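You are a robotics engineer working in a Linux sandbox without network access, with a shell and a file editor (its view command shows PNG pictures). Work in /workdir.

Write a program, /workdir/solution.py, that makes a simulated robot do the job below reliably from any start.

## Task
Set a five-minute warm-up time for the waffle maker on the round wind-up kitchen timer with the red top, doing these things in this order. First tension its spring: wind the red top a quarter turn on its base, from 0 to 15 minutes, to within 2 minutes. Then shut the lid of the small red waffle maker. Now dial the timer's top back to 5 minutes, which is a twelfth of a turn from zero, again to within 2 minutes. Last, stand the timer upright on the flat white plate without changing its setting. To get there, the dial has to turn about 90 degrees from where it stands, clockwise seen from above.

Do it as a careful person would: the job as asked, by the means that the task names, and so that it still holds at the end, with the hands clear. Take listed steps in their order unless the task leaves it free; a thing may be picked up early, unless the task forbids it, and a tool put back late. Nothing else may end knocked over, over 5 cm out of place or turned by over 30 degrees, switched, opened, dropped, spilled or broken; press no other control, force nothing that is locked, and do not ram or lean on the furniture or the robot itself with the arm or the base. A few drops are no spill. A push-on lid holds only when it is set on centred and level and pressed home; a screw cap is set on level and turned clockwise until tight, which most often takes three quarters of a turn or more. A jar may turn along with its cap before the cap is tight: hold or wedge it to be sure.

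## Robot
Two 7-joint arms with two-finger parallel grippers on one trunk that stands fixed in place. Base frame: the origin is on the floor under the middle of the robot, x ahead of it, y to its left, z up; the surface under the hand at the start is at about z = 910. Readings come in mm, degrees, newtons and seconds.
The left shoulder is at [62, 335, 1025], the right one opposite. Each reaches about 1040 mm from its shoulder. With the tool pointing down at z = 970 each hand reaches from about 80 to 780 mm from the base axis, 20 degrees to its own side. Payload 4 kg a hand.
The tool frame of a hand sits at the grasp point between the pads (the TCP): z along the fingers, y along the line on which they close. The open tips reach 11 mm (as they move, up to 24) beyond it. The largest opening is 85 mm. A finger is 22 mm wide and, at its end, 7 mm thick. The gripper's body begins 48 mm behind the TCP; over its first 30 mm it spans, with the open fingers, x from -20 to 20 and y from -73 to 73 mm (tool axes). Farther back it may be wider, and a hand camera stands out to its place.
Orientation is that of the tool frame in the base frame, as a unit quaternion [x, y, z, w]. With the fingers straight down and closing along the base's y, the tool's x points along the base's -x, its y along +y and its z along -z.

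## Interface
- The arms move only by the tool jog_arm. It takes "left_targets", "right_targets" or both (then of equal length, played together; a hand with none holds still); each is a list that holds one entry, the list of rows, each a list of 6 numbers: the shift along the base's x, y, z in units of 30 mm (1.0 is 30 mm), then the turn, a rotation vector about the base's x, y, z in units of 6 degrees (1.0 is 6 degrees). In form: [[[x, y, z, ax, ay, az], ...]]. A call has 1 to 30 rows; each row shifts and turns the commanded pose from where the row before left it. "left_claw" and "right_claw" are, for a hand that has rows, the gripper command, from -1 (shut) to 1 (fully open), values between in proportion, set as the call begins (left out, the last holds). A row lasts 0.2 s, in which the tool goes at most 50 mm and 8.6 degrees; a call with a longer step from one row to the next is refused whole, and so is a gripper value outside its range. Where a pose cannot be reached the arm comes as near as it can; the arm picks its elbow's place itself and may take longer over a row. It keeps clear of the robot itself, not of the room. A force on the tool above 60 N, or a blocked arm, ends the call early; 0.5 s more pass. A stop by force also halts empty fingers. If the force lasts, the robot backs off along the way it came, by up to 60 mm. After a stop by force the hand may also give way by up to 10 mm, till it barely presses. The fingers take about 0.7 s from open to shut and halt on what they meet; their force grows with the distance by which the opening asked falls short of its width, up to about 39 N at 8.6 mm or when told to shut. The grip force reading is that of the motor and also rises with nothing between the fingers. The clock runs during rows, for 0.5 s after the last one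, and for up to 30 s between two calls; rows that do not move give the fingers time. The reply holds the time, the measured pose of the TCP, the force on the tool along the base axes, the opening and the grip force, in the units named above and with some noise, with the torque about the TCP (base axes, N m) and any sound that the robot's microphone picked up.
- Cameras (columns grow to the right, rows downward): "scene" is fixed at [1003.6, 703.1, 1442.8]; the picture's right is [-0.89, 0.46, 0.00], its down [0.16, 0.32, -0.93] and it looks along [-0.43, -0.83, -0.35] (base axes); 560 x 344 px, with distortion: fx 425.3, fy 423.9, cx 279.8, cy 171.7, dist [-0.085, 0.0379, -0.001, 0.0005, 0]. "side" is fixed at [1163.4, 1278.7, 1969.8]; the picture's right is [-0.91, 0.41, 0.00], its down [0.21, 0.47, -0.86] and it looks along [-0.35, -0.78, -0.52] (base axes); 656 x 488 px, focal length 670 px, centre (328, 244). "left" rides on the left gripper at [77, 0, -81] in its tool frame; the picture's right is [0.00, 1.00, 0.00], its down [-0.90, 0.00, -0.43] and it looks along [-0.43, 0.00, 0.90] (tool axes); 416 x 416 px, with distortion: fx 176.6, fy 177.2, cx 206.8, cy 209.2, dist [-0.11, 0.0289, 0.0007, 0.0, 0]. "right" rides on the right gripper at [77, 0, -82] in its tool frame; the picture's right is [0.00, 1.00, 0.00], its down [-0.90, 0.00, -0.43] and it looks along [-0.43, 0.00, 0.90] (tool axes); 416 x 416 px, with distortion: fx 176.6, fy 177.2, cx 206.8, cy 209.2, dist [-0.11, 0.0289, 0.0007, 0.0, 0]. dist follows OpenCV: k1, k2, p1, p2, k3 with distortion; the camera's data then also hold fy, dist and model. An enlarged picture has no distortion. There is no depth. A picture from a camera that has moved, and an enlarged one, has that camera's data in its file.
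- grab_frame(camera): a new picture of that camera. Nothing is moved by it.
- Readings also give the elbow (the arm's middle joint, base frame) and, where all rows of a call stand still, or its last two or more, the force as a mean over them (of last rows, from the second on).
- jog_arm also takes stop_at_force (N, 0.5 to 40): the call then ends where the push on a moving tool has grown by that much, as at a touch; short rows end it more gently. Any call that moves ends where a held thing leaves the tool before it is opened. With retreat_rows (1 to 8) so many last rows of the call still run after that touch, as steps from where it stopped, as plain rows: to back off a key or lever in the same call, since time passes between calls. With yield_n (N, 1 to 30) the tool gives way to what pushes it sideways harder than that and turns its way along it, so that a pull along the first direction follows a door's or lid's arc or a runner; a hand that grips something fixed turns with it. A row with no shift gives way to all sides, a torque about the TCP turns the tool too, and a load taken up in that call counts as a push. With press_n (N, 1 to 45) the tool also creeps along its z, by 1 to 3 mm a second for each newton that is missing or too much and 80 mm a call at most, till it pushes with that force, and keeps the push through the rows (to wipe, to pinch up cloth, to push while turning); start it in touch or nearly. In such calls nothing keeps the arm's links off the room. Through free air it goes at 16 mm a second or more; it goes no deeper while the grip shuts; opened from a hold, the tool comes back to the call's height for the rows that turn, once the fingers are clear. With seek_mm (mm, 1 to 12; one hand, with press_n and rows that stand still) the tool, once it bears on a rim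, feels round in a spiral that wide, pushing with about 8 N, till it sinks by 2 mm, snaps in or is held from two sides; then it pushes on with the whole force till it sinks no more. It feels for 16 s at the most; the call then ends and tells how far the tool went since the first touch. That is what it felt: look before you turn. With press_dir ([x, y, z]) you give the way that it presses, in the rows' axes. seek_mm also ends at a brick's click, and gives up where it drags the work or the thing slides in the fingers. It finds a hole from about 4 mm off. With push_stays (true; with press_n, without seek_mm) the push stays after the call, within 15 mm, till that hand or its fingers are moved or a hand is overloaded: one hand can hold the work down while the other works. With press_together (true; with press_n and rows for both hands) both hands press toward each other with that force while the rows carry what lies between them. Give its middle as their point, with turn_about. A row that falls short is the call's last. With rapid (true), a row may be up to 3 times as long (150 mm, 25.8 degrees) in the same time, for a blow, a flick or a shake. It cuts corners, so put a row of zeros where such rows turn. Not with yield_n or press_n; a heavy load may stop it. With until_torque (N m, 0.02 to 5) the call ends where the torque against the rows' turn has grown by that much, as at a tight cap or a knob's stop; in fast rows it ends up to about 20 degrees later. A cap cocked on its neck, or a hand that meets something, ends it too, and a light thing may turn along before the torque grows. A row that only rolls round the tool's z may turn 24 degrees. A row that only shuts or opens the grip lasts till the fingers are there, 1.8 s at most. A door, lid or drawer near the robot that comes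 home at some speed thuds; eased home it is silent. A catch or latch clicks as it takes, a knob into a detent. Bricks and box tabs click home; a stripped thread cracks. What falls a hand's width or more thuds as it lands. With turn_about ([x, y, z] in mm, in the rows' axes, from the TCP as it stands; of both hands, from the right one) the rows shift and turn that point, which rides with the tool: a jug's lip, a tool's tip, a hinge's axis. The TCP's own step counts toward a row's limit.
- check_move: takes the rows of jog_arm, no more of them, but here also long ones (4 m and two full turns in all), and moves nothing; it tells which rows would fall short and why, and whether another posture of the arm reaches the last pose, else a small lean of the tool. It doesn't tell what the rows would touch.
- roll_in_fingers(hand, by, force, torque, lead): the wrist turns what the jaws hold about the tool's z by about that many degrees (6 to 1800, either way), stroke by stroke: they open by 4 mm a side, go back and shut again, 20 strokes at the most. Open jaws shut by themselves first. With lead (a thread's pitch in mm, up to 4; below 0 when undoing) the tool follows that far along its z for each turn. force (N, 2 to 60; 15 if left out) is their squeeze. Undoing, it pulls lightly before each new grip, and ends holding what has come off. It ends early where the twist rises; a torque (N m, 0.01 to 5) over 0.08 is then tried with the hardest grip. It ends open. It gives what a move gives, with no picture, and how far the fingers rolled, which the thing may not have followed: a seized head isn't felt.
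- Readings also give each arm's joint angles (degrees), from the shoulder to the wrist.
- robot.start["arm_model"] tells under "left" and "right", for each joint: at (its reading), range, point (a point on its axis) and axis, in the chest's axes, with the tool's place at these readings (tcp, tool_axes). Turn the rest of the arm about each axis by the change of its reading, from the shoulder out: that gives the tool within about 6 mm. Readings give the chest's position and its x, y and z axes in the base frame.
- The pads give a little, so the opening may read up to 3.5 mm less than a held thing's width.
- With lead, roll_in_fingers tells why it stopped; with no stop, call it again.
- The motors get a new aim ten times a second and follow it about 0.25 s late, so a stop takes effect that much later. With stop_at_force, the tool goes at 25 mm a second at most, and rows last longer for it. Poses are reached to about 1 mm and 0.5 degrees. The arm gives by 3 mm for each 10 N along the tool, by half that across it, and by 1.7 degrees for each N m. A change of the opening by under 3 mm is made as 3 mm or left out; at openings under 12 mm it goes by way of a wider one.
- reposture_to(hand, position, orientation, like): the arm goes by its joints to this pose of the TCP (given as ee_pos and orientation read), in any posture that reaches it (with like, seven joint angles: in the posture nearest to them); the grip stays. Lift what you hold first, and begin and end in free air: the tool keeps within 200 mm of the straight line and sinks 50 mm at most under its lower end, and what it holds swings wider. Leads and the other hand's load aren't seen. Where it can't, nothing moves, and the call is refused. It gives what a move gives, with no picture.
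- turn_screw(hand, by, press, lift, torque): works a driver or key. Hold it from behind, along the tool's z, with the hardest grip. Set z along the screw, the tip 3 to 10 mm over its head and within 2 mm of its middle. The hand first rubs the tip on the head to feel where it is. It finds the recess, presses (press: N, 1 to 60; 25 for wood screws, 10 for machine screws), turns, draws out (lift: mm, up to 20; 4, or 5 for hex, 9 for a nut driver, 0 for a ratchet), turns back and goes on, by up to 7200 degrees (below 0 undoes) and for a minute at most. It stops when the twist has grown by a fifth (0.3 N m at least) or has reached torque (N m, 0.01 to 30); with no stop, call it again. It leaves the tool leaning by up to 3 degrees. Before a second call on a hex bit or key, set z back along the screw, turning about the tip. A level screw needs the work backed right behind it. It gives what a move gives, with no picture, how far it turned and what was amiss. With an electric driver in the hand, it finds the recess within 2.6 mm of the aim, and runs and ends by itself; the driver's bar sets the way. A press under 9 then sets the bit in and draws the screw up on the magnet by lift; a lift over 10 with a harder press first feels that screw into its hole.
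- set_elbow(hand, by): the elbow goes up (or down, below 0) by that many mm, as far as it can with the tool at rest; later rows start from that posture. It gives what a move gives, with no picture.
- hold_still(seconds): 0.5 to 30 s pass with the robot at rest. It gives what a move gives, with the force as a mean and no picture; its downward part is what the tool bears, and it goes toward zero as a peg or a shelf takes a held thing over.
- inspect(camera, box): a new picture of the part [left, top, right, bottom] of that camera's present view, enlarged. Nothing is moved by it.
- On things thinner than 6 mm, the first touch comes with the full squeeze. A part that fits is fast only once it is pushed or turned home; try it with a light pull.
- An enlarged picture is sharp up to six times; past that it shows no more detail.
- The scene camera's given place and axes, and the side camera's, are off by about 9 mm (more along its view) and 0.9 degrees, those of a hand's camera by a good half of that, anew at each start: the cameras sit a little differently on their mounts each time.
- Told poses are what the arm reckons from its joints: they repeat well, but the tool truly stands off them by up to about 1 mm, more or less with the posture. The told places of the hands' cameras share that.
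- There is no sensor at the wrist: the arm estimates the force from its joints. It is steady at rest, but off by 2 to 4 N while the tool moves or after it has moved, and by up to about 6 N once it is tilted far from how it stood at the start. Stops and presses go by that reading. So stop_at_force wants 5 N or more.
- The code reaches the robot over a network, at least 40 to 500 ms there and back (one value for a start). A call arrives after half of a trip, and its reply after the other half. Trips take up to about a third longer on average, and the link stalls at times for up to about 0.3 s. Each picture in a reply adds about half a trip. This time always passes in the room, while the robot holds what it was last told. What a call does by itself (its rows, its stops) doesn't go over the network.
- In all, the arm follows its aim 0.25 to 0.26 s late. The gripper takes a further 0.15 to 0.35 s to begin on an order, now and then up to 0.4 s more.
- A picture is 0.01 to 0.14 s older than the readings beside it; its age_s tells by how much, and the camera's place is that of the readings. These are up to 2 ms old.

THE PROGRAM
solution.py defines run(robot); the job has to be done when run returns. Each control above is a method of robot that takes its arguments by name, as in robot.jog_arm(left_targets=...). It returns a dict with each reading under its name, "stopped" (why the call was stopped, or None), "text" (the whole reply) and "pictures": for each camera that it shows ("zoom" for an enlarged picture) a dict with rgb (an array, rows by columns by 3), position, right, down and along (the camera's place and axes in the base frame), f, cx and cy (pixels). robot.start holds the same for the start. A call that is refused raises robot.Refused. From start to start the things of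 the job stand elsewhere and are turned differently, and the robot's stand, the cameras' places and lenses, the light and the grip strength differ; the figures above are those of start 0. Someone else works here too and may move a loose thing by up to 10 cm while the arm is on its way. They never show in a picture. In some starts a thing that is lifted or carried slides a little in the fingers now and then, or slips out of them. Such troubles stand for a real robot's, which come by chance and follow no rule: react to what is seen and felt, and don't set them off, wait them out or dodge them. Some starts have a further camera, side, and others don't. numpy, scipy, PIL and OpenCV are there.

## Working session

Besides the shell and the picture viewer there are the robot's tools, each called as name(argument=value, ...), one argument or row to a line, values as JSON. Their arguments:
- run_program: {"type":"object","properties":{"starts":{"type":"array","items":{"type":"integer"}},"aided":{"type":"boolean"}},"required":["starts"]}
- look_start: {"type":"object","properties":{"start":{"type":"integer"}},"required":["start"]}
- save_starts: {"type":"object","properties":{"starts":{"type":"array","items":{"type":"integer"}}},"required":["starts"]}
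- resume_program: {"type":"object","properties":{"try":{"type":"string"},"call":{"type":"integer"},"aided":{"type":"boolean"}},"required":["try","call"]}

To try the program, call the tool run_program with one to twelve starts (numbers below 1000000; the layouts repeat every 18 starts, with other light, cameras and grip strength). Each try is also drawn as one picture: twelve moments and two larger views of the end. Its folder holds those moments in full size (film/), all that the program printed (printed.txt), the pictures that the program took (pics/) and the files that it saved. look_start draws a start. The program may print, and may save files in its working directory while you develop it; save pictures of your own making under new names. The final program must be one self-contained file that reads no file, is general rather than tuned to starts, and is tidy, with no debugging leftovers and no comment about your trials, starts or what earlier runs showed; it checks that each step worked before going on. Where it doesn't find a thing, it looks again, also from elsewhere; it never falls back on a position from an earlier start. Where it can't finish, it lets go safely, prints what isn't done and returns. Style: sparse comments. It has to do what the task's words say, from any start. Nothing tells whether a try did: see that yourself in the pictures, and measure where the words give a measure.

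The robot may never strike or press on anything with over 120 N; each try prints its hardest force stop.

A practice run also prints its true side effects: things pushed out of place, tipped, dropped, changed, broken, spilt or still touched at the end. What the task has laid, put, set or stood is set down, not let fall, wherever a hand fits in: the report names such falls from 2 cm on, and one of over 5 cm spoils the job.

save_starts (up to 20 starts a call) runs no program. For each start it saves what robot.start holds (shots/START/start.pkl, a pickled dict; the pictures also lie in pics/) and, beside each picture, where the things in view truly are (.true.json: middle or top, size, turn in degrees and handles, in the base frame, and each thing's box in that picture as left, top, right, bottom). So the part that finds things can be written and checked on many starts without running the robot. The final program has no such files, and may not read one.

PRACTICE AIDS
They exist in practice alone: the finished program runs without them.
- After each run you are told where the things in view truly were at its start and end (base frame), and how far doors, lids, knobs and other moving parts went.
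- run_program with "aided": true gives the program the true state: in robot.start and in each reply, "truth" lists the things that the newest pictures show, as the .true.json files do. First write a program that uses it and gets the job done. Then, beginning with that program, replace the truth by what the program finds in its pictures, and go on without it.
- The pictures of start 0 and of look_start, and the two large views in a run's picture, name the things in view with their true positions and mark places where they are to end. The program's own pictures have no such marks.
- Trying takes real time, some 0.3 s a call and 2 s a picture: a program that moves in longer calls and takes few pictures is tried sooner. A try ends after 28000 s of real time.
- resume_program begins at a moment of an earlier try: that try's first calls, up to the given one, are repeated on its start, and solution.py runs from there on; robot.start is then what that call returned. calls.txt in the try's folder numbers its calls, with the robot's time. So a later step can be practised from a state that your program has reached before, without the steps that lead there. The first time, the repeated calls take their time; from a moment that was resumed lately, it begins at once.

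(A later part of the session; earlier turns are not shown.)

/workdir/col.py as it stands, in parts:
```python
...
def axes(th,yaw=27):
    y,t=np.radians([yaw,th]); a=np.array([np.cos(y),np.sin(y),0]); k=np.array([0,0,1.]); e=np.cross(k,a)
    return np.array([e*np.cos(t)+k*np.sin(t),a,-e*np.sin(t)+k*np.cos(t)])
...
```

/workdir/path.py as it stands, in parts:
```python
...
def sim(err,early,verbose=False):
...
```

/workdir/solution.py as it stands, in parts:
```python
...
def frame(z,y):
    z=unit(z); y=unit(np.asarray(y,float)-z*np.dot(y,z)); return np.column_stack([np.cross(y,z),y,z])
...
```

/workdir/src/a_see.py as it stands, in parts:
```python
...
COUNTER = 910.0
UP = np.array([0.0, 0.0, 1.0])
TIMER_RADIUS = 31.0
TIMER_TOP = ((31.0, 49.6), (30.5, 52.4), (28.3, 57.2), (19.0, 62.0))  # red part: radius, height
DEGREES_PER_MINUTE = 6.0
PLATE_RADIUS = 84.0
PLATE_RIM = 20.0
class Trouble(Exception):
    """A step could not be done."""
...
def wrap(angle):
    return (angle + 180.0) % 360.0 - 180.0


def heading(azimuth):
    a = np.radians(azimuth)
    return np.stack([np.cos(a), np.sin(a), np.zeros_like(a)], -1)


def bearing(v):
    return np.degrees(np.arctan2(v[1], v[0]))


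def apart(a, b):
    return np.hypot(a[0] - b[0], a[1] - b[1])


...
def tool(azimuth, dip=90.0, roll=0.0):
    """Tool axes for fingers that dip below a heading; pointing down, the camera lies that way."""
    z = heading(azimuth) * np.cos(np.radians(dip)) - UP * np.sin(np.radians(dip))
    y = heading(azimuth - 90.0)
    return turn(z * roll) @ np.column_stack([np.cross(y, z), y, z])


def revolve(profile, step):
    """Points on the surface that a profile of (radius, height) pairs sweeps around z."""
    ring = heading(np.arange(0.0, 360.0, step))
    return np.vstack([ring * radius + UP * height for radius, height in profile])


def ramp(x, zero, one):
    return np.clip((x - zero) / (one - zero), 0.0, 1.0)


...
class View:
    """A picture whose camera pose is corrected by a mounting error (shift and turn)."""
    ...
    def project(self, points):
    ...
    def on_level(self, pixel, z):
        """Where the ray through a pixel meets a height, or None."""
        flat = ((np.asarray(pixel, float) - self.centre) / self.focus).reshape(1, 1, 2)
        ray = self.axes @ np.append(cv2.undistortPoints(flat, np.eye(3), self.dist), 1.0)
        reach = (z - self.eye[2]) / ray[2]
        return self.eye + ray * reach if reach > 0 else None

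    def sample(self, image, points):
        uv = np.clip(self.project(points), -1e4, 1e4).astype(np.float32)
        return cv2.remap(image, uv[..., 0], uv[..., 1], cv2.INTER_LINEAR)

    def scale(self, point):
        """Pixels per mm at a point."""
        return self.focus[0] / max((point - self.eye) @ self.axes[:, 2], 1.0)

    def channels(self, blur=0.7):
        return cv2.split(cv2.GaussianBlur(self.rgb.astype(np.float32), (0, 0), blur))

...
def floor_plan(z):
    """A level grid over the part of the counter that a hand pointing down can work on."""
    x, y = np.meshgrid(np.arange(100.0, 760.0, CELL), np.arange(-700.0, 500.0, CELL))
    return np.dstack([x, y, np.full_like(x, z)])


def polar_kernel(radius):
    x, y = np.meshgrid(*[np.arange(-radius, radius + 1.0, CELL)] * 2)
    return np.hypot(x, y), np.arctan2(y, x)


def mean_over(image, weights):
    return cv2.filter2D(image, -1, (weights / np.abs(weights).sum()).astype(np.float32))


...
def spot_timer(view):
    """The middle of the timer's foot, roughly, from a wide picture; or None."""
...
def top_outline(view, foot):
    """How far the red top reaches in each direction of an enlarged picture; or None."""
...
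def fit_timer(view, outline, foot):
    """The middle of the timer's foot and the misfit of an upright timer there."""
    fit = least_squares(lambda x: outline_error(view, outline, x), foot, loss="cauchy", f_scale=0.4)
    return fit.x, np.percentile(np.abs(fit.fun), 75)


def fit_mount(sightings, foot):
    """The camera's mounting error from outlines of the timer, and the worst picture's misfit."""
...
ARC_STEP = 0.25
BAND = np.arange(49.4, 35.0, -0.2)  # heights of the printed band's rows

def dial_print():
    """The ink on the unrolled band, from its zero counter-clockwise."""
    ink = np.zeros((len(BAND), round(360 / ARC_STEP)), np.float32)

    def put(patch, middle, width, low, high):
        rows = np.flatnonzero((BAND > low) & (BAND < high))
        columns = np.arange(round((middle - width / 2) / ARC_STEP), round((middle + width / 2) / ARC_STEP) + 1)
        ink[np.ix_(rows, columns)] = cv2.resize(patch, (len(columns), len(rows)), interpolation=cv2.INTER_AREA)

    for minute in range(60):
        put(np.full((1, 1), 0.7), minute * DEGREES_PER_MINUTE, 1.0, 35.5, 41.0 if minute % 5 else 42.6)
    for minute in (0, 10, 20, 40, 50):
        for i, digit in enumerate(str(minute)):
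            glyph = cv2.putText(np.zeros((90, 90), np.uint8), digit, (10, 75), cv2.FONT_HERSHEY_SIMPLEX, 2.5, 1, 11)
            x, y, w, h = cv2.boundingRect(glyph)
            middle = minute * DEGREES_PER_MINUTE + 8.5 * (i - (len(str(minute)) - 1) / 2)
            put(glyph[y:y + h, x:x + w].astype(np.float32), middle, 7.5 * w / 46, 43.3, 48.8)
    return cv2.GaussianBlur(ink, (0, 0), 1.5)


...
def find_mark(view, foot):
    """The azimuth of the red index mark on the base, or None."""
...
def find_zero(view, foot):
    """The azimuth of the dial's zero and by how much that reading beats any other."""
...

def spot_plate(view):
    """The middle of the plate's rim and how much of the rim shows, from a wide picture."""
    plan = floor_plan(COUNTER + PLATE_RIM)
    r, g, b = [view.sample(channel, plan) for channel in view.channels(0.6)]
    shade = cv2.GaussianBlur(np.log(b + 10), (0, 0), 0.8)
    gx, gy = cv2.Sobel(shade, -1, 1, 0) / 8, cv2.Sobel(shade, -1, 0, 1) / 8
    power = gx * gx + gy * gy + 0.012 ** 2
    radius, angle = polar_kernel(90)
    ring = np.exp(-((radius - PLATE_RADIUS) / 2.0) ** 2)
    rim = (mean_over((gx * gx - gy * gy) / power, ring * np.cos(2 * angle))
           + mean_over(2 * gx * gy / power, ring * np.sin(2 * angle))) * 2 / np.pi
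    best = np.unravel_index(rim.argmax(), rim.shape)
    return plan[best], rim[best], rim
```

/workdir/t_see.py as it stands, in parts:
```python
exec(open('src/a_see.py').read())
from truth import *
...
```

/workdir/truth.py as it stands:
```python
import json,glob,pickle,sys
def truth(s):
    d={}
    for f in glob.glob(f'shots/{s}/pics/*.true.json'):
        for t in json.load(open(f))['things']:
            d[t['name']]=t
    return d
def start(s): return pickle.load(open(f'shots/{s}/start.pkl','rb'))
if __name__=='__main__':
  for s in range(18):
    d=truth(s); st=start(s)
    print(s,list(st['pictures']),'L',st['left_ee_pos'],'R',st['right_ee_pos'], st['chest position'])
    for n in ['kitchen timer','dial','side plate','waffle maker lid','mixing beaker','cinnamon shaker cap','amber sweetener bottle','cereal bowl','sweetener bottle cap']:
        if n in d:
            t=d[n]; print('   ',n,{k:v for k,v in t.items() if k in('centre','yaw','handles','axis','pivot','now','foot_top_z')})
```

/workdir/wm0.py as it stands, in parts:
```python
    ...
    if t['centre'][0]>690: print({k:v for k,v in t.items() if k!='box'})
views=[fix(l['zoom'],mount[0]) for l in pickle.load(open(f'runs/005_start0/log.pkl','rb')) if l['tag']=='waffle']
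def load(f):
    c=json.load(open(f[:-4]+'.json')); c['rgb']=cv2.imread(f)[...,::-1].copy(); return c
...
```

View /tmp/m.png

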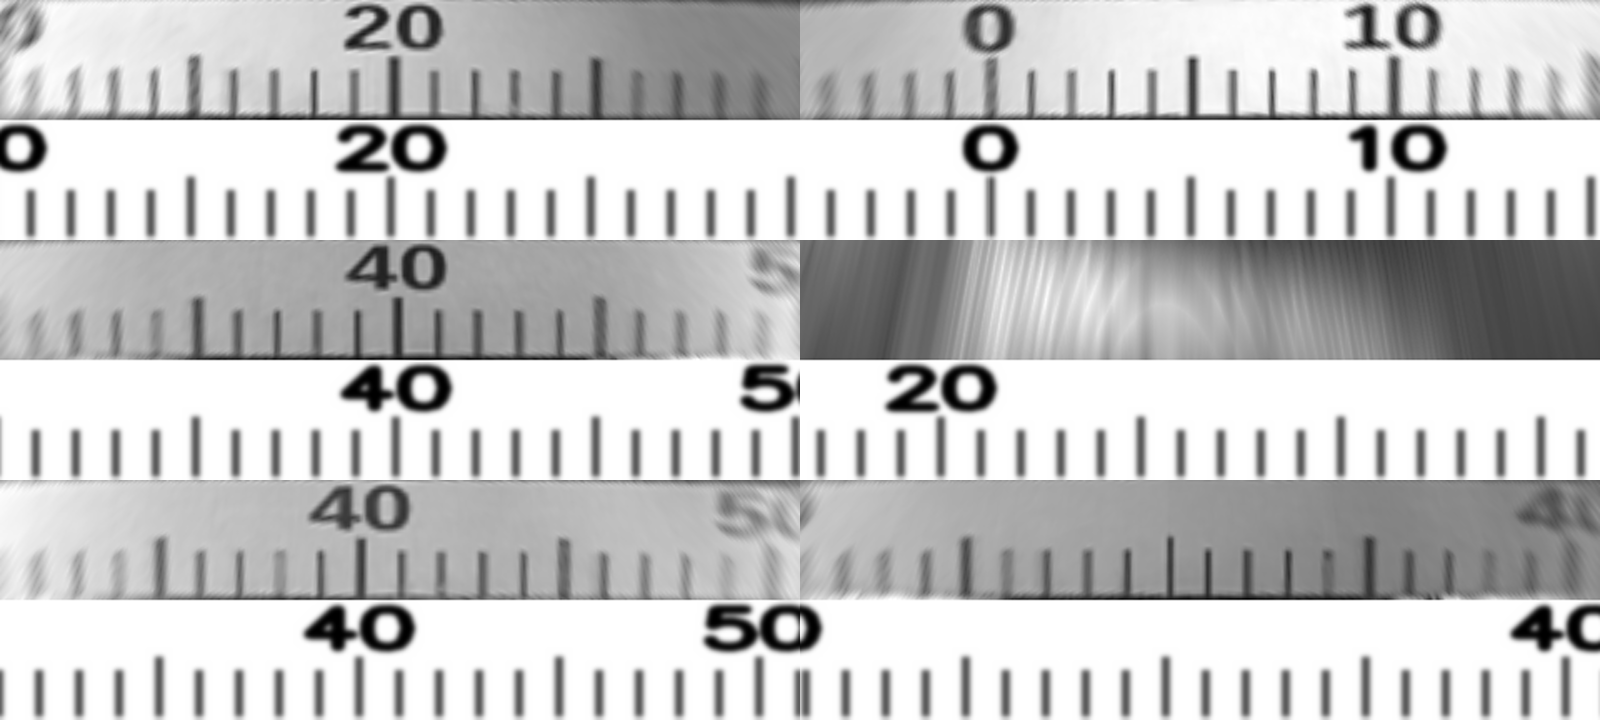

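View /tmp/m2.png

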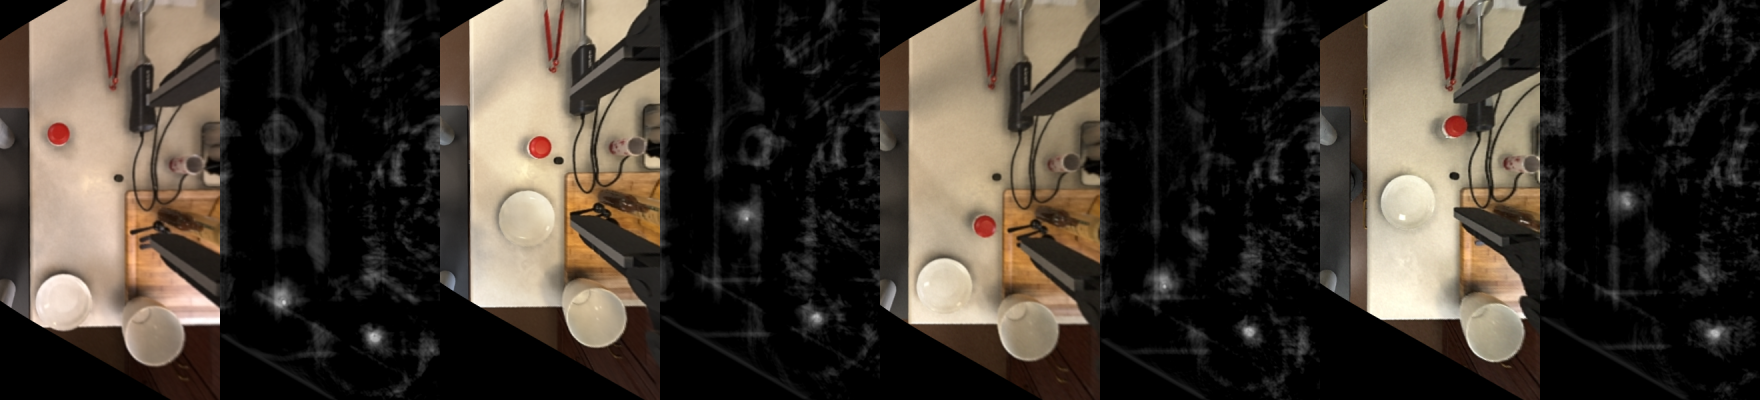

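```bash
cd /workdir && cat > path2.py <<'EOF'
import path_core as pc, numpy as np, sys
from col import *
def test(K):
    pc.K=np.array(K,float)
    for early in(0,1,-1): print(early,pc.sim(np.zeros(3),early))
    A=axes(0)
    for e in([3,0,0],[-3,0,0],[0,3,0],[0,-3,0],[0,0,3],[0,0,-3],[-2,2,0]): print(e,pc.sim(np.array(e)@A,1))
test([(114,30,-5,28,25,140,4,2),(75,30,3,30,-15,141,3,0),(45,30,10,32,-42,142,-4,0),(32,45,14,33,-44,143,-9,0),(20,60,18,34,-43,144,-13,0),(10,73,22,34,-41,146,-15,1),(4,85,23,33,-39,147,-16,2),(-1,85,23,33,-38,148,-16,3)])
EOF
sed -e '/^print(sim(np.zeros/,$d' path.py > path_core.py && time python path2.py
```

```text
0 ([], 0.0, {'beaker': 10, 'shaker': 14, 'mills': 32, 'base': 7, 'reach': -715})
1 (['fall 45.5->41.0', 'fall 32.0->27.5', 'fall 19.5->15.5', 'fall 9.5->5.5'], 0.0, {'beaker': 10, 'shaker': 14, 'mills': 32, 'base': 7, 'reach': -715})
-1 (['fall 43.0->38.5', 'fall 29.5->25.5', 'fall 17.0->13.0', 'fall 8.0->4.0'], 0.0, {'beaker': 10, 'shaker': 14, 'mills': 32, 'base': 7, 'reach': -715})
[3, 0, 0] (['fall 44.0->40.0', 'fall 31.0->26.5', 'fall 18.5->14.5', 'fall 8.5->4.0'], 0.0, {'beaker': 7, 'shaker': 12, 'mills': 33, 'base': 9, 'reach': -715})
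[-3, 0, 0] (['fall 46.5->42.0', 'fall 32.5->28.5', 'fall 20.0->16.0', 'fall 10.5->6.5'], 0.0, {'beaker': 13, 'shaker': 16, 'mills': 32, 'base': 6, 'reach': -716})
[0, 3, 0] (['fall 46.0->41.5', 'fall 32.5->28.0', 'fall 20.0->16.5', 'fall 10.5->6.5'], 0.0, {'beaker': 10, 'shaker': 15, 'mills': 35, 'base': 5, 'reach': -718})
[0, -3, 0] (['fall 44.5->40.5', 'fall 31.0->26.5', 'fall 18.5->14.5', 'fall 8.5->2.5'], 0.0, {'beaker': 11, 'shaker': 12, 'mills': 29, 'base': 10, 'reach': -713})
[0, 0, 3] (['fall 46.0->41.5', 'fall 32.5->28.0', 'fall 20.0->16.0', 'fall 10.5->6.0'], 0.0, {'beaker': 10, 'shaker': 15, 'mills': 32, 'base': 7, 'reach': -716})
[0, 0, -3] (['fall 44.5->40.0', 'fall 31.0->26.5', 'fall 18.5->14.0', 'fall 8.0->4.0'], 0.0, {'beaker': 10, 'shaker': 12, 'mills': 32, 'base': 7, 'reach': -715})
[-2, 2, 0] (['fall 46.5->42.0', 'fall 33.0->28.5', 'fall 20.5->16.5', 'fall 10.5->7.0'], 0.0, {'beaker': 12, 'shaker': 16, 'mills': 34, 'base': 5, 'reach': -718})
real	0m2.788s
user	0m2.957s
sys	0m0.020s
```

```bash
cd /workdir && cat > path3.py <<'EOF'
import path_core as pc, numpy as np, sys
from col import *
def test(K):
    pc.K=np.array(K,float); print(pc.sim(np.zeros(3),0,True))
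    A=axes(0)
    for e in([3,0,0],[-3,0,0],[0,3,0],[0,-3,0],[0,0,3],[0,0,-3],[3,-3,0]):
        r=pc.sim(np.array(e)@A,0); print(e,r)
test([(114,30,-5,28,25,140,4,2),(75,30,3,30,-15,141,3,0),(45,30,10,31,-40,141,-2,0),(32,45,15,33,-43,142,-6,0),(20,60,20,34,-43,143,-10,1),(10,73,24,34,-41,145,-13,1),(4,85,26,34,-38,146,-14,2),(-1,85,26,34,-37,147,-15,3)])
EOF
python path3.py
```

```text
110.0 112.5 {'beaker': 166, 'shaker': 121, 'mills': 36, 'oil': 68, 'low': 125, 'base': 131, 'reach': -694}
100.0 103.5 {'beaker': 146, 'shaker': 115, 'mills': 55, 'oil': 89, 'low': 143, 'base': 131, 'reach': -698}
90.0 94.5 {'beaker': 126, 'shaker': 109, 'mills': 76, 'oil': 113, 'low': 161, 'base': 131, 'reach': -701}
80.0 84.0 {'beaker': 106, 'shaker': 96, 'mills': 88, 'oil': 134, 'low': 174, 'base': 128, 'reach': -703}
70.0 73.5 {'beaker': 87, 'shaker': 80, 'mills': 100, 'oil': 156, 'low': 171, 'base': 122, 'reach': -703}
60.0 63.0 {'beaker': 66, 'shaker': 64, 'mills': 112, 'oil': 175, 'low': 160, 'base': 111, 'reach': -700}
50.0 53.0 {'beaker': 45, 'shaker': 49, 'mills': 122, 'oil': 194, 'low': 146, 'base': 97, 'reach': -698}
40.0 40.5 {'beaker': 35, 'shaker': 38, 'mills': 131, 'oil': 206, 'low': 128, 'base': 80, 'reach': -700}
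30.0 30.5 {'beaker': 31, 'shaker': 35, 'mills': 131, 'oil': 211, 'low': 108, 'base': 60, 'reach': -708}
20.0 21.0 {'beaker': 28, 'shaker': 33, 'mills': 114, 'oil': 213, 'low': 88, 'base': 39, 'reach': -715}
10.0 10.5 {'beaker': 24, 'shaker': 29, 'mills': 94, 'oil': 211, 'low': 64, 'base': 19, 'reach': -722}
0.0 0.5 {'beaker': 16, 'shaker': 25, 'mills': 78, 'oil': 207, 'low': 41, 'base': 6, 'reach': -726}
([], 0.0, {'beaker': 16, 'shaker': 23, 'mills': 32, 'base': 6, 'reach': -729})
[3, 0, 0] ([], 0.0, {'beaker': 13, 'shaker': 22, 'mills': 33, 'base': 7, 'reach': -729})
[-3, 0, 0] ([], 0.5, {'beaker': 19, 'shaker': 25, 'mills': 32, 'base': 5, 'reach': -730})
[0, 3, 0] ([], 0.5, {'beaker': 16, 'shaker': 25, 'mills': 35, 'base': 3, 'reach': -732})
[0, -3, 0] ([], 0.0, {'beaker': 16, 'shaker': 21, 'mills': 29, 'base': 8, 'reach': -727})
[0, 0, 3] ([], 0.5, {'beaker': 16, 'shaker': 25, 'mills': 32, 'base': 6, 'reach': -730})
[0, 0, -3] ([], 0.0, {'beaker': 16, 'shaker': 22, 'mills': 32, 'base': 5, 'reach': -729})
[3, -3, 0] (['fall 51.0->47.5'], 0.0, {'beaker': 13, 'shaker': 20, 'mills': 30, 'base': 10, 'reach': -726})
```

```bash
cd /workdir && python - <<'EOF'
s=open('src/a_see.py').read()
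s=s.replace('''            glyph = cv2.putText(np.zeros((90, 90), np.uint8), digit, (10, 75), cv2.FONT_HERSHEY_SIMPLEX, 2.5, 1, 11)
            x, y, w, h = cv2.boundingRect(glyph)
            middle = minute * DEGREES_PER_MINUTE + 8.5 * (i - (len(str(minute)) - 1) / 2)
            put(glyph[y:y + h, x:x + w].astype(np.float32), middle, 7.5 * w / 46, 43.3, 48.8)
''','''            font = cv2.FONT_HERSHEY_COMPLEX if digit == "1" else cv2.FONT_HERSHEY_SIMPLEX
            glyph = cv2.putText(np.zeros((90, 90), np.uint8), digit, (10, 75), font, 2.5, 1, 8)
            x, y, w, h = cv2.boundingRect(glyph)
            middle = minute * DEGREES_PER_MINUTE + 7.7 * (i - (len(str(minute)) - 1) / 2)
            put(glyph[y:y + h, x:x + w].astype(np.float32), middle, 6.5, 43.5, 49.0)
''').replace('put(np.full((1, 1), 0.7), minute * DEGREES_PER_MINUTE, 1.0, 35.5, 41.0 if minute % 5 else 42.6)',
 'put(np.full((1, 1), 0.5 if minute % 5 else 0.9), minute * DEGREES_PER_MINUTE, 1.0, 36, 41.0 if minute % 5 else 42.6)').replace('np.arange(49.4, 35.0, -0.2)','np.arange(49.4, 36.0, -0.2)')
i=s.index('def spot_plate')
s=s[:i]+'''def rim_map(view):
    """For each cell of the floor plan, how well the edges around it form the plate's rim."""
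    plan = floor_plan(COUNTER + PLATE_RIM)
    blue = view.sample(view.channels(0.6)[2], plan)
    shade = cv2.GaussianBlur(np.log(blue + 10), (0, 0), 0.8)
    gx, gy = cv2.Sobel(shade, -1, 1, 0) / 8, cv2.Sobel(shade, -1, 0, 1) / 8
    power = gx * gx + gy * gy + 0.012 ** 2
    radius, angle = polar_kernel(90)
    ring = np.exp(-((radius - PLATE_RADIUS) / 2.0) ** 2)
    return (mean_over((gx * gx - gy * gy) / power, ring * np.cos(2 * angle))
            + mean_over(2 * gx * gy / power, ring * np.sin(2 * angle))) * 2 / np.pi


def spot_plate(views, near=None):
    """The plate's middle, or None. The rim of a bowl is higher, and so shifts between views."""
    plan = floor_plan(COUNTER + PLATE_RIM)
    match = np.min([cv2.GaussianBlur(rim_map(view), (0, 0), 0.8) for view in views], axis=0)
    if near is not None:
        match[np.linalg.norm(plan[..., :2] - near[:2], axis=2) > 130] = 0
    best = np.unravel_index(match.argmax(), match.shape)
    say("plate", plan[best], match[best], match[np.linalg.norm(plan - plan[best], axis=2) > 30].max())
    return plan[best] if match[best] > 0.4 else None
'''
open('src/a_see.py','w').write(s)
EOF
cat > src/b_waffle.py <<'EOF'


# ---------------------------------------------------------------- waffle maker
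# Its state is the hinge's middle (x, y, z), the hinge's azimuth and the lid's opening angle.
# Parts are convex and given as (out from the hinge, along it, up from the shut lid's plane).

OTHER, BLACK, RED = 0, 1, 2


def disc(*profile):
    return revolve(profile, 15.0) + [66.0, 0.0, 0.0]


def slab(inner, outer, low, high):
    return np.array([[r, side * half, n] for r, half in (inner, outer) for side in (-1, 1) for n in (low, high)], float)


WAFFLE_BASE = [(disc((58.5, 0), (63, -6), (61, -42.5)), BLACK), (slab((-6, 20), (8, 20), -30, 5), BLACK)]
WAFFLE_LID = [(disc((63.5, 4), (58, 7), (58, 10.5)), BLACK), (slab((114, 35), (146, 23), 11.5, 17.5), RED),
              (slab((-14.5, 15.5), (10, 26), 13, 19), RED), (disc((62, 10.5), (62, 18), (50.5, 29.5)), RED),
              (disc((38, 30)), OTHER)]


def lid_axes(azimuth, opening):
    out, a = heading(azimuth + 90.0), np.radians(opening)
    return np.array([out * np.cos(a) + UP * np.sin(a), heading(azimuth), UP * np.cos(a) - out * np.sin(a)])


def waffle_colours(view):
    """Per pixel from -1 to 1: is it black, is it the shell's red."""
    r, g, b = view.channels()
    bright = np.percentile(r, 80)
    tint = (b - g) / (r + 5)
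    red = ramp((r - g) / (r + 0.1 * bright), 0.36, 0.5) * ramp(tint, -0.2, -0.08) * ramp(tint, 0.26, 0.16)
    black = ramp(r / bright, 0.55, 0.3) * (1 - red)
    return {BLACK: 2 * black - 1, RED: 2 * red - 1}


def draw_waffle(view, state):
    hinge, azimuth, opening = state[:3], state[3], state[4]
    eye = view.eye - hinge
    base = [(hinge + points @ lid_axes(azimuth, 0.0), colour) for points, colour in WAFFLE_BASE]
    axes = lid_axes(azimuth, opening)
    lid = [(hinge + points @ axes, colour) for points, colour in WAFFLE_LID]
    if eye @ axes[2] < 12:
        lid.reverse()
    drawing = np.zeros(view.rgb.shape[:2], np.uint8)
    for points, colour in base + lid if eye @ lid_axes(azimuth, opening / 2)[2] > 0 else lid + base:
        corners = np.round(np.clip(view.project(points), -2000, 2000) * 16).astype(np.int32)
        cv2.fillConvexPoly(drawing, cv2.convexHull(corners), colour, cv2.LINE_8, 4)
    return drawing


class WaffleFit:
    """Compares drawings of the waffle maker with pictures of it."""

    def __init__(self, views):
        self.views = [(view, waffle_colours(view)) for view in views]

    def score(self, state, near):
        total = 0.0
        for view, colours in self.views:
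            drawing = draw_waffle(view, state)
            hits = colours[BLACK][drawing == BLACK].sum() + 2 * colours[RED][drawing == RED].sum()
            total += hits / view.scale(near) ** 2
        return total / 1000

    def agreement(self, state):
        """How well the worst colour fits in the worst picture, from -1 to 1."""
        shares = []
        for view, colours in self.views:
            drawing = draw_waffle(view, state)
            shares += [colours[c][drawing == c].sum() / ((drawing == c).sum() + 10) for c in (BLACK, RED)]
        say("agreement", np.round(shares, 2))
        return min(shares)

    def refine(self, state, spreads):
        for spread in spreads:
            options = {"initial_simplex": np.vstack([state, state + spread * np.eye(5)]),
                       "xatol": spread / 25, "fatol": 1.0, "maxfev": 260}
            state = minimize(lambda x, near: -self.score(x, near), state, (state[:3],), "Nelder-Mead",
                             options=options).x
        return state

    def search(self):
        """The best state of a waffle maker whose open lid is one of the first picture's red spots."""
        view, colours = self.views[0]
        _, _, sizes, middles = cv2.connectedComponentsWithStats((colours[RED] > 0).astype(np.uint8))
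        guesses = []
        for pixel in middles[1:][sizes[1:, cv2.CC_STAT_AREA] >= 20]:
            for height in (115, 145, 175):
                point = view.on_level(pixel, COUNTER + height)
                if point is None or apart(point, view.eye) > 800:
                    continue
                guesses += [np.append(point - [90, 0, 15] @ lid_axes(azimuth, 110.0), [azimuth, 110.0])
                            for azimuth in np.arange(-180.0, 180.0, 20.0)]
        guesses.sort(key=lambda state: -self.score(state, state[:3]))
        fits = [self.refine(state, [15.0]) for state in guesses[:5]]
        return max(fits, key=lambda state: self.score(state, state[:3]), default=None)
EOF
cat > t_w.py <<'EOF'
def say(*a): print('   ',*a)
exec(open('src/a_see.py').read()); exec(open('src/b_waffle.py').read())
import pickle,time
np.set_printoptions(precision=2,suppress=True)
mount=pickle.load(open('mount.pkl','rb'))
T={0:np.array([932,-48,985,27,114.]),5:np.array([882,-98,985,27,114.])}
for s in(0,5):
    L=[l for l in pickle.load(open(f'runs/005_start{s}/log.pkl','rb')) if l['tag']=='waffle']
    for sub in([0],[1],[2],[0,1],[0,2]):
        t=time.time(); F=WaffleFit([View(L[i]['full'],mount[s]) for i in sub]); x=F.search(); print(s,sub,x-T[s],F.score(x,x[:3]),round(time.time()-t,1)); F.agreement(x)
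    for sub in([1,2],[2,3],[1,3],[0,4]):
        t=time.time(); F=WaffleFit([View(L[i]['zoom'],mount[s]) for i in sub]); x=F.refine(T[s]+[15,10,-10,8,5],[12,3]); print(s,sub,x-T[s],round(time.time()-t,1)); F.agreement(x)
EOF
python t_w.py; sed -i '1i def say(*a): pass' t_see.py; python - <<'EOF'
def say(*a): pass
exec(open('/workdir/src/a_see.py').read())
import pickle,os; os.chdir('/workdir')
mount=pickle.load(open('mount.pkl','rb'))
for s in(0,5):
  for l in [l for l in pickle.load(open(f'runs/005_start{s}/log.pkl','rb')) if l['tag']=='timer']:
    v=View(l['zoom'],mount[s]); f=spot_timer(View(l['full'],mount[s])); f,_=fit_timer(v,top_outline(v,f),f); print(np.round(find_zero(v,f),2),end=' ')
  print()
EOF
```

```text
0 [0] [-502.29 -382.71  -22.96  -52.     15.63] 26.68772287698765 0.4
    agreement [ 0.87 -0.29]
0 [1] [ 8.21  8.68 -8.98 -0.91  0.89] 16.652234576247785 0.3
    agreement [0.63 0.94]
0 [2] [ 14.76  -0.37 -16.43   1.16   1.51] 28.155559590478447 0.3
    agreement [0.96 0.81]
0 [0, 1] [ 3.81 -0.06 -5.56 -5.47 -2.64] 36.77053611414418 0.7
    agreement [0.92 0.73 0.62 0.83]
0 [0, 2] [ 0.03 -0.37 -0.15 -3.09 -2.55] 47.55180414369229 0.8
    agreement [0.89 0.71 0.9  0.78]
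0 [1, 2] [-1.2  -0.12  1.06 -0.76 -0.39] 0.2
    agreement [0.66 0.91 0.9  0.76]
0 [2, 3] [-0.56 -0.28  0.92 -0.49 -0.37] 0.2
    agreement [0.9  0.77 0.9  0.91]
0 [1, 3] [ 0.3   1.47 -1.2  -0.5  -0.05] 0.3
    agreement [0.67 0.91 0.92 0.93]
0 [0, 4] [-0.92 -0.01  0.82  0.02 -0.18] 0.2
    agreement [0.85 0.81 0.92 0.86]
5 [0] [-573.75 -117.78  -92.11  153.95   38.77] 21.749939762688214 0.5
    agreement [ 1.   -0.98]
5 [1] [ 12.56   7.09 -16.52   0.72   1.55] 23.36387944702383 0.4
    agreement [0.92 0.89]
5 [2] [ 4.61  0.37 -6.12 -0.42  2.37] 29.568121513112366 0.4
    agreement [0.94 0.8 ]
5 [0, 1] [ 3.01  0.74 -4.12 -1.9  -0.68] 46.00360366344428 0.9
    agreement [0.92 0.7  0.89 0.86]
5 [0, 2] [ 1.06 -1.73 -1.08 -2.22 -2.01] 52.212747415514414 0.7
    agreement [0.91 0.67 0.92 0.79]
5 [1, 2] [-0.09 -0.71  0.55 -0.57  0.  ] 0.2
    agreement [0.94 0.9  0.95 0.8 ]
5 [2, 3] [ 0.06 -0.51  1.29 -0.19  0.01] 0.2
    agreement [0.94 0.81 0.94 0.87]
5 [1, 3] [ 0.1  -0.08 -0.46 -0.36  0.2 ] 0.2
    agreement [0.95 0.91 0.95 0.87]
5 [0, 4] [ 9.53  8.39 -8.16 10.35 11.36] 0.1
    agreement [ 0.81  0.73  0.74 -0.26]
[27.25  0.  ] [27.    0.06] [26.75  0.16] [26.75  0.06] [27.    0.06] [1.475e+02 1.000e-02] [26.5   0.14] 
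[-9.525e+01  1.000e-02] [8.5e+01 5.0e-02] [84.5   0.16] [8.5e+01 7.0e-02] [85.    0.11] [-11.     0.02] [8.475e+01 8.000e-02] 
```

```bash
cd /workdir && python - <<'EOF'
import pickle
l=pickle.load(open('runs/005_start0/log.pkl','rb'))[-1]
print({k:v for k,v in l['full'].items() if k!='rgb'}); print({k:v for k,v in l['zoom'].items() if k!='rgb'})
s=open('src/b_waffle.py').read()
s=s.replace('''    """Per pixel from -1 to 1: is it black, is it the shell's red."""''','''    """Per pixel from -1 to 1: is it black, is it the shell's red; 0 where the fingers may be."""''')
s=s.replace('''    return {BLACK: 2 * black - 1, RED: 2 * red - 1}''','''    clear = (np.arange(len(r)) < view.centre[1] + 0.15 * view.focus[1])[:, None]
    return {BLACK: (2 * black - 1) * clear, RED: (2 * red - 1) * clear}''')
s=s.replace('''shares += [colours[c][drawing == c].sum() / ((drawing == c).sum() + 10) for c in (BLACK, RED)]''','''for colour, image in colours.items():
                hits = image[drawing == colour]
                shares.append(hits.sum() / (np.count_nonzero(hits) + 10))''')
open('src/b_waffle.py','w').write(s)
EOF
cat > src/c_arm.py <<'EOF'


# ---------------------------------------------------------------- arm

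SHOULDER = np.array([62.0, -335.0, 1025.0])
WRIST_TO_TCP = 310.0
WIDE_OPEN = 85.0
STILL = [0.0] * 6


def fingertip(opening):
    """The tip of the finger on the tool's -y side, in the tool frame."""
    return np.array([0.0, -opening / 2, np.sqrt(57.0 ** 2 - (opening / 2 - 5) ** 2) - 32])


def rows_through(poses, step, swivel):
    rows = []
    for (p0, r0), (p1, r1) in zip(poses, poses[1:]):
        shift, twist = p1 - p0, Rotation.from_matrix(r1 @ r0.T).as_rotvec(degrees=True)
        count = int(max(1, np.ceil(np.linalg.norm(shift) / step), np.ceil(np.linalg.norm(twist) / swivel)))
        rows += [(np.append(shift / 30, twist / 6) / count).tolist()] * count
    return rows


class Arm:
    def __init__(self, robot, hand):
        self.robot = robot
        self.hand = hand
        self.readings = dict(robot.start)
        self.mount = np.zeros(6)

    def call(self, control, **arguments):
        reply = getattr(self.robot, control)(**arguments)
        self.readings.update(reply)
        trace(self, control, arguments, reply)
        return reply

    @property
    def pose(self):
        return (np.array(self.readings[self.hand + "_ee_pos"], float),
                Rotation.from_quat(self.readings[self.hand + "_orientation"]).as_matrix())

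    @property
    def opening(self):
        return self.readings[self.hand + "_grip_width"]

    def jog(self, rows, opening=None, **options):
        """Plays the rows; returns why they were cut short, or None."""
        if opening is not None:
            options[self.hand + "_claw"] = float(2 * opening / WIDE_OPEN - 1)
        for i in range(0, len(rows), 30):
            stopped = self.call("jog_arm", **{self.hand + "_targets": [rows[i:i + 30]]}, **options)["stopped"]
            if stopped:
                return stopped
        return None

    def set_fingers(self, opening):
        return self.jog([STILL] * 4, opening)

    def glide(self, position, axes=None, step=35.0, **options):
        axes = self.pose[1] if axes is None else axes
        return self.jog(rows_through([self.pose, (position, axes)], step, 7.0), **options)

    def miss(self, position, axes):
        """The distance from a pose, with a degree counted as 2 mm."""
        here, facing = self.pose
        return max(np.linalg.norm(here - position), 2 * np.degrees(Rotation.from_matrix(axes @ facing.T).magnitude()))

    def move(self, position, axes=None, within=2.0, **options):
        """Goes straight through free air, and makes up for what an earlier contact left over."""
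        axes = self.pose[1] if axes is None else axes
        for _ in range(3):
            stopped = self.glide(position, axes, **options)
            if stopped:
                raise Trouble(f"the arm was stopped on its way ({stopped})")
            if self.miss(position, axes) < within:
                return
        if self.miss(position, axes) > within + 4:
            raise Trouble("a pose is out of the arm's reach")

    def rise(self, z, **options):
        here = self.pose[0]
        if here[2] < z - 5:
            self.move(np.append(here[:2], z), within=20, **options)

    def swing(self, position, axes):
        """Goes to a pose in free air by the joints, so that the elbow ends up above the arm."""
        if self.miss(position, axes) < 3:
            return
        reach = bearing(position - WRIST_TO_TCP * axes[:, 2] - SHOULDER)
        roll = wrap(bearing(axes[:, 1]) + 90 - reach)
        try:
            stopped = self.call("reposture_to", hand=self.hand, position=position.tolist(),
                                orientation=Rotation.from_matrix(axes).as_quat().tolist(),
                                like=[float(reach), 20.0, 0.0, 90.0, 0.0, 70.0, float(roll)])["stopped"]
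        except self.robot.Refused as why:
            say("refused", why)
            return self.move(position, axes, within=10)
        if stopped:
            raise Trouble(f"the arm was stopped on its way ({stopped})")

    def look(self):
        self.call("hold_still", seconds=0.5)
        return View(self.call("grab_frame", camera=self.hand)["pictures"][self.hand], self.mount)

    def enlarge(self, wide, point, radius):
        height, width = wide.rgb.shape[:2]
        half = int(np.clip(radius * wide.scale(point), 35, min(width, height) // 2))
        u, v = np.clip(wide.project(point), half, [width - half, height - half]).astype(int).tolist()
        box = [u - half, v - half, u + half, v + half]
        return View(self.call("inspect", camera=self.hand, box=box)["pictures"]["zoom"], self.mount)
EOF
cat > src/d_job.py <<'EOF'


# ---------------------------------------------------------------- the job

LOOK_HEIGHT = 135.0
HOVER_HEIGHT = 105.0
DIAL_GRIP = 58.0  # the pads hold the top alone
BODY_GRIP = 43.0  # the pads hold top and base together
CARRY_CLEARANCE = 36.0
TRAVEL = COUNTER + 320.0
RUN_DOWN = 0.5  # minutes; the timer ticks while the robot works

# The lid's tab rides between the fingers: one pushes it, the other then bears it down.
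# Lid angle, finger opening, tool swing from the hinge, dip and roll, lower fingertip in the lid's frame.
LID_PATH = np.array([
    (-1, 85, 25, 34, -37, 147, -15, 3),
    (4, 85, 25, 34, -38, 146, -14, 2),
    (10, 73, 24, 34, -41, 145, -13, 1),
    (20, 60, 20, 34, -43, 143, -10, 1),
    (32, 45, 15, 33, -43, 142, -6, 0),
    (45, 30, 10, 31, -40, 141, -2, 0),
    (75, 30, 3, 30, -15, 141, 3, 0),
    (114, 30, -5, 28, 25, 140, 4, 2),
], float)


def lid_pose(state, angle):
    _, opening, swing, dip, roll, *tip = [np.interp(angle, LID_PATH[:, 0], column) for column in LID_PATH.T]
    axes = tool(state[3] + swing, dip, roll)
    return state[:3] + tip @ lid_axes(state[3], angle) - axes @ fingertip(opening), axes


class Job:
    def __init__(self, robot):
        self.robot = robot
        self.arm = Arm(robot, "right")
        self.foot = None
        self.mark = 0.0
        self.minutes = None

    def prepare(self):
        Arm(self.robot, "left").move(np.array([250.0, 540.0, TRAVEL]), tool(220.0), within=30)
        self.foot = spot_timer(self.arm.look())
        for _ in range(3):
            sightings = [self.sight_timer(azimuth) for azimuth in (120.0, 0.0, -120.0)]
            sightings.append(self.sight_timer(0.0, out=0.0, height=220.0))
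            mount, misfit = fit_mount(sightings, self.foot)
            say("mount", mount, misfit)
            if misfit < 0.4:
                self.arm.mount = mount
                marks = [find_mark(View(view.picture, mount), fit_timer(View(view.picture, mount), outline, self.foot)[0])
                         for view, outline in sightings[:3]]
                self.mark = next((mark for mark in marks if mark is not None), 0.0)
                return
        raise Trouble("the pictures of the timer do not agree with each other")

    # ------------------------------------------------------------ timer

    def overlook(self, x, y):
        self.arm.rise(COUNTER + LOOK_HEIGHT)
        self.arm.swing(np.array([x, y, TRAVEL - 30]), tool(0.0))
        return self.arm.look()

    def search_timer(self):
        for x, y in ((400, -200), (400, 100), (400, -450), (540, -100)):
            foot = spot_timer(self.overlook(x, y))
            if foot is not None:
                return foot
        raise Trouble("the timer is nowhere to be seen")

    def sight_timer(self, azimuth, out=60.0, height=LOOK_HEIGHT):
        """An enlarged view of the timer from one side and its red outline; follows it if it moved."""
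        for _ in range(6):
            if self.foot is None:
                self.foot = self.search_timer()
            reach = bearing(self.foot - SHOULDER)
            side = reach + np.clip(wrap(azimuth - reach), -150, 150)
            aim = self.foot
            self.arm.rise(COUNTER + LOOK_HEIGHT)
            self.arm.swing(aim + out * heading(side) + height * UP, tool(side))
            wide = self.arm.look()
            self.foot = spot_timer(wide)
            if self.foot is not None and apart(self.foot, aim) < 20:
                view = self.arm.enlarge(wide, self.foot + 42 * UP, 55)
                outline = top_outline(view, self.foot)
                if outline is not None:
                    return view, outline
        raise Trouble("there is no clear view of the timer")

    def locate_timer(self, azimuth, **stand):
        view, outline = self.sight_timer(azimuth, **stand)
        self.foot, misfit = fit_timer(view, outline, self.foot)
        say("timer", self.foot, misfit)
        return view, misfit < 0.8 and -4 < self.foot[2] - COUNTER < PLATE_RIM

    def read_dial(self):
        """The minutes at the index mark, read from the mark's side."""
        for offset in (0, 0, 120, -120, 25, -25, 60, 180, -60):
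            view, _ = self.locate_timer(self.mark + offset)
            mark = find_mark(view, self.foot)
            if mark is not None:
                self.mark = mark
                zero, margin = find_zero(view, self.foot)
                say("dial", mark, zero, margin, wrap(mark - zero) / 6)
                if margin > 0.05 and abs(wrap(mark - bearing(view.eye - self.foot))) < 45:
                    self.minutes = wrap(mark - zero) / DEGREES_PER_MINUTE
                    return self.minutes
        raise Trouble("the timer's dial cannot be read")

    def grip_timer(self, azimuth, height):
        arm = self.arm
        for attempt in range(4):
            _, upright = self.locate_timer(azimuth, out=0.0, height=HOVER_HEIGHT + 15 * attempt)
            if not upright:
                continue
            arm.move(self.foot + (TIMER_TOP[-1][1] + 25) * UP, tool(azimuth), within=1.0, opening=76)
            if not arm.glide(self.foot + height * UP, tool(azimuth), step=5, stop_at_force=12):
                arm.set_fingers(0)
                if abs(arm.opening - 2 * TIMER_RADIUS + 1) < 4:
                    return
            self.let_go()
        raise Trouble("the timer could not be gripped")

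    def let_go(self):
        self.arm.set_fingers(76)
        self.arm.rise(COUNTER + LOOK_HEIGHT, step=20)
        self.arm.jog([STILL], WIDE_OPEN)

    def set_dial(self, minutes):
        """Turns the top while pressing the timer down, so that friction holds its base."""
        for press in (14, 20, 26, 30, None):
            angle = -DEGREES_PER_MINUTE * (minutes + RUN_DOWN - self.read_dial())
            if abs(angle) < 0.9 * DEGREES_PER_MINUTE:
                return
            if press is None:
                raise Trouble(f"the dial stays at {self.minutes:.1f} minutes")
            self.grip_timer(-angle / 2, DIAL_GRIP)
            count = int(np.ceil(abs(angle) / 5))
            self.arm.jog([STILL] * 5 + [[0, 0, 0, 0, 0, float(angle / count / 6)]] * count + [STILL], press_n=press)
            self.let_go()

    # ------------------------------------------------------------ waffle maker

    def search_waffle_maker(self):
        arm = self.arm
        for direction in (10.0, 45.0, -25.0):
            views = []
            for x, y, swivel in ((520.0, -100.0, -5), (620.0, -260.0, 15)):
                arm.swing(np.array([x, y, TRAVEL + 10]), tool(direction + swivel, 35.0))
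                views.append(arm.look())
            fit = WaffleFit(views)
            state = fit.search()
            say("search", state)
            if state is not None and fit.agreement(state) > 0.3:
                return state
        raise Trouble("the open waffle maker is nowhere to be seen")

    def measure_waffle_maker(self, state):
        """The state refined by two close views, or None if it is not there."""
        arm, views = self.arm, []
        middle = state[:3] + 30 * lid_axes(state[3], 0.0)[0] + 30 * UP
        for swivel in (-30.0, 15.0):
            azimuth = state[3] + swivel
            arm.move(middle - 200 * heading(azimuth) + 180 * UP, tool(azimuth, 33.0), within=15, opening=WIDE_OPEN)
            views.append(arm.enlarge(arm.look(), middle + 10 * UP, 130))
        fit = WaffleFit(views)
        fits = [fit.refine(np.append(state[:4], angle), [10.0, 3.0]) for angle in (state[4], 0.0, 70.0, 110.0)]
        best = max(fits, key=lambda x: fit.score(x, state[:3]))
        say("waffle", best)
        return best if fit.agreement(best) > 0.3 else None

    def ease_lid_down(self, state):
        arm = self.arm
        position, axes = lid_pose(state, state[4])
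        back = position - 45 * axes[:, 2]
        arm.move(back + 50 * UP, axes, within=10, opening=LID_PATH[-1, 1])
        arm.move(back, axes, within=1.5)
        if WaffleFit([arm.look()]).agreement(state) > 0.2 and not arm.glide(position, axes, step=5, stop_at_force=8):
            angle = state[4]
            for end, opening in LID_PATH[::-1, :2]:
                if end < angle - 1:
                    count = int(np.ceil((angle - end) / (3.0 if end > 40 else 2.0)))
                    poses = [lid_pose(state, a) for a in np.linspace(angle, end, count + 1)]
                    if arm.jog(rows_through(poses, 30.0, 7.0), opening, stop_at_force=14):
                        break
                    angle = end
        position, axes = arm.pose
        arm.move(position - 50 * axes[:, 2], step=12, within=10)
        arm.move(np.append(arm.pose[0][:2], max(state[2] + 190, arm.pose[0][2] + 40)), within=20)

    def shut_lid(self):
        self.arm.rise(TRAVEL - 60)
        state = None
        for _ in range(5):
            state = self.measure_waffle_maker(self.search_waffle_maker() if state is None else state)
            if state is not None and state[4] < 4:
                self.arm.move(np.array([560.0, -200.0, TRAVEL]), tool(10.0, 45.0), within=30)
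                return
            if state is not None:
                self.ease_lid_down(state)
        raise Trouble("the lid did not come down")

    # ------------------------------------------------------------ plate

    def search_plate(self):
        for places in (((400, 100), (400, -100)), ((340, -350), (460, -200)), ((460, 200), (340, 50))):
            plate = spot_plate([self.overlook(x, y) for x, y in places])
            if plate is not None:
                return plate
        raise Trouble("the plate is nowhere to be seen")

    def holds_timer(self):
        return abs(self.arm.opening - 2 * TIMER_RADIUS + 1) < 6

    def carry_timer(self, plate):
        """Carries the timer low over the counter and sets it down; returns where the plate was last."""
        arm = self.arm
        self.grip_timer(0.0, BODY_GRIP)
        level = COUNTER + CARRY_CLEARANCE + BODY_GRIP
        stopped = arm.glide(np.append(arm.pose[0][:2], level), step=10)
        for _ in range(4):
            if stopped or arm.glide(np.append(plate[:2], level), tool(0.0), step=25) or not self.holds_timer():
                break
            seen = spot_plate([arm.look()], near=plate)
            if seen is None or apart(seen, plate) < 8:
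                break
            plate = seen
        if self.holds_timer():
            here = arm.pose[0]
            if not arm.glide(np.append(here[:2], COUNTER + BODY_GRIP + 17), step=4, stop_at_force=8):
                arm.glide(np.append(here[:2], COUNTER + BODY_GRIP - 5), step=1.2, stop_at_force=8)
        self.let_go()
        self.foot = np.append(arm.pose[0][:2], COUNTER)
        return plate

    def stand_on_plate(self, plate):
        for _ in range(4):
            plate = self.carry_timer(plate)
            minutes = self.read_dial()
            plate = self.search_plate()
            say("end", self.foot, plate, minutes)
            if abs(minutes - 5) > 1.4:
                self.set_dial(5)
            elif apart(self.foot, plate) < 20:
                return
        raise Trouble("the timer did not stay on the plate")

    def withdraw(self):
        arm = self.arm
        if self.holds_timer() and arm.pose[1][2, 2] < -0.9:
            arm.glide(np.append(arm.pose[0][:2], COUNTER + BODY_GRIP - 5), step=1.5, stop_at_force=8)
            arm.set_fingers(76)
        position, axes = arm.pose
        if position[2] < TRAVEL - 60:
            arm.glide(position - 50 * axes[:, 2], step=15)
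            arm.glide(np.append(arm.pose[0][:2], TRAVEL - 30))


def run(robot):
    job = Job(robot)

    def wind():
        job.prepare()
        job.set_dial(15)

    def dial_back():
        job.plate = job.search_plate()
        job.set_dial(5)

    steps = [("wind the timer to 15 minutes", wind),
             ("shut the waffle maker's lid", job.shut_lid),
             ("dial the timer back to 5 minutes", dial_back),
             ("stand the timer on the plate", lambda: job.stand_on_plate(job.plate))]
    for i, (_, step) in enumerate(steps):
        try:
            step()
        except (Trouble, robot.Refused) as why:
            print(f"Stopped because {why}. Not done: " + "; ".join(name for name, _ in steps[i:]) + ".")
            break
    else:
        print(f"Done: the lid is shut and the timer stands on the plate at {job.minutes:.1f} minutes.")
    job.withdraw()
EOF
cat > src/z_dev.py <<'EOF'


np.set_printoptions(precision=2, suppress=True, linewidth=200)
_log = open("trace.txt", "w")
_t = [0.0]
def say(*a):
    line = " ".join(f"{x:.2f}" if isinstance(x, (float, np.floating)) else str(x) for x in a)
    _log.write(f"      ## {line}\n"); _log.flush()
def trace(arm, control, args, reply):
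    h = arm.hand; r = arm.readings
    if control in ("grab_frame", "inspect", "hold_still"):
        extra = ""
        for t in reply.get("truth", []) if control == "grab_frame" else []:
            if t["name"] in ("kitchen timer", "dial", "side plate", "waffle maker lid"):
                extra += f" {t['name'][:7]}:{t.get('now', '')}{t.get('pivot', t['centre'])}{t.get('yaw', '')}"
        if control != "hold_still": _log.write(f"{r['t']:.1f} {control}{extra}\n")
        return
    o = {k: v for k, v in args.items() if k in ("right_claw", "press_n", "stop_at_force")}
    heard = [l for l in reply["text"].split("\n") if "heard" in l]
    _log.write(f"{r['t']:.1f} {control[:3]} {len(args.get(h + '_targets', [[]])[0])} {o} p{r[h + '_ee_pos']} F{r[h + '_wrist_force']} w{r[h + '_grip_width']} q{np.round(r[h + '_joint angles']).astype(int).tolist()} {reply['stopped'] or ''} {heard or ''}\n"); _log.flush()
EOF
cat > mk.sh <<'EOF'
#!/bin/bash
cd /workdir; cat src/a_see.py src/b_waffle.py src/c_arm.py src/d_job.py src/z_dev.py > solution.py; python -m py_compile solution.py
EOF
./mk.sh
```

```text
{'position': array([ 819.5,  -99.2, 1276.9]), 'right': array([ 0.334 , -0.9425,  0.0054]), 'down': array([-0.7778, -0.2789, -0.5632]), 'along': array([ 0.5324,  0.1839, -0.8263]), 'f': 176.6, 'cx': 206.8, 'cy': 209.2, 'fy': 177.2, 'dist': array([-0.11  ,  0.0289,  0.0007,  0.    ,  0.    ]), 'model': 'radial', 'age_s': 0.043}
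{'position': array([ 819.5,  -99.4, 1276.9]), 'right': array([ 0.3338, -0.9426,  0.0056]), 'down': array([-0.7778, -0.2789, -0.5633]), 'along': array([ 0.5325,  0.1837, -0.8262]), 'f': 464.4, 'cx': 230.2, 'cy': 137.6, 'age_s': 0.024}
```

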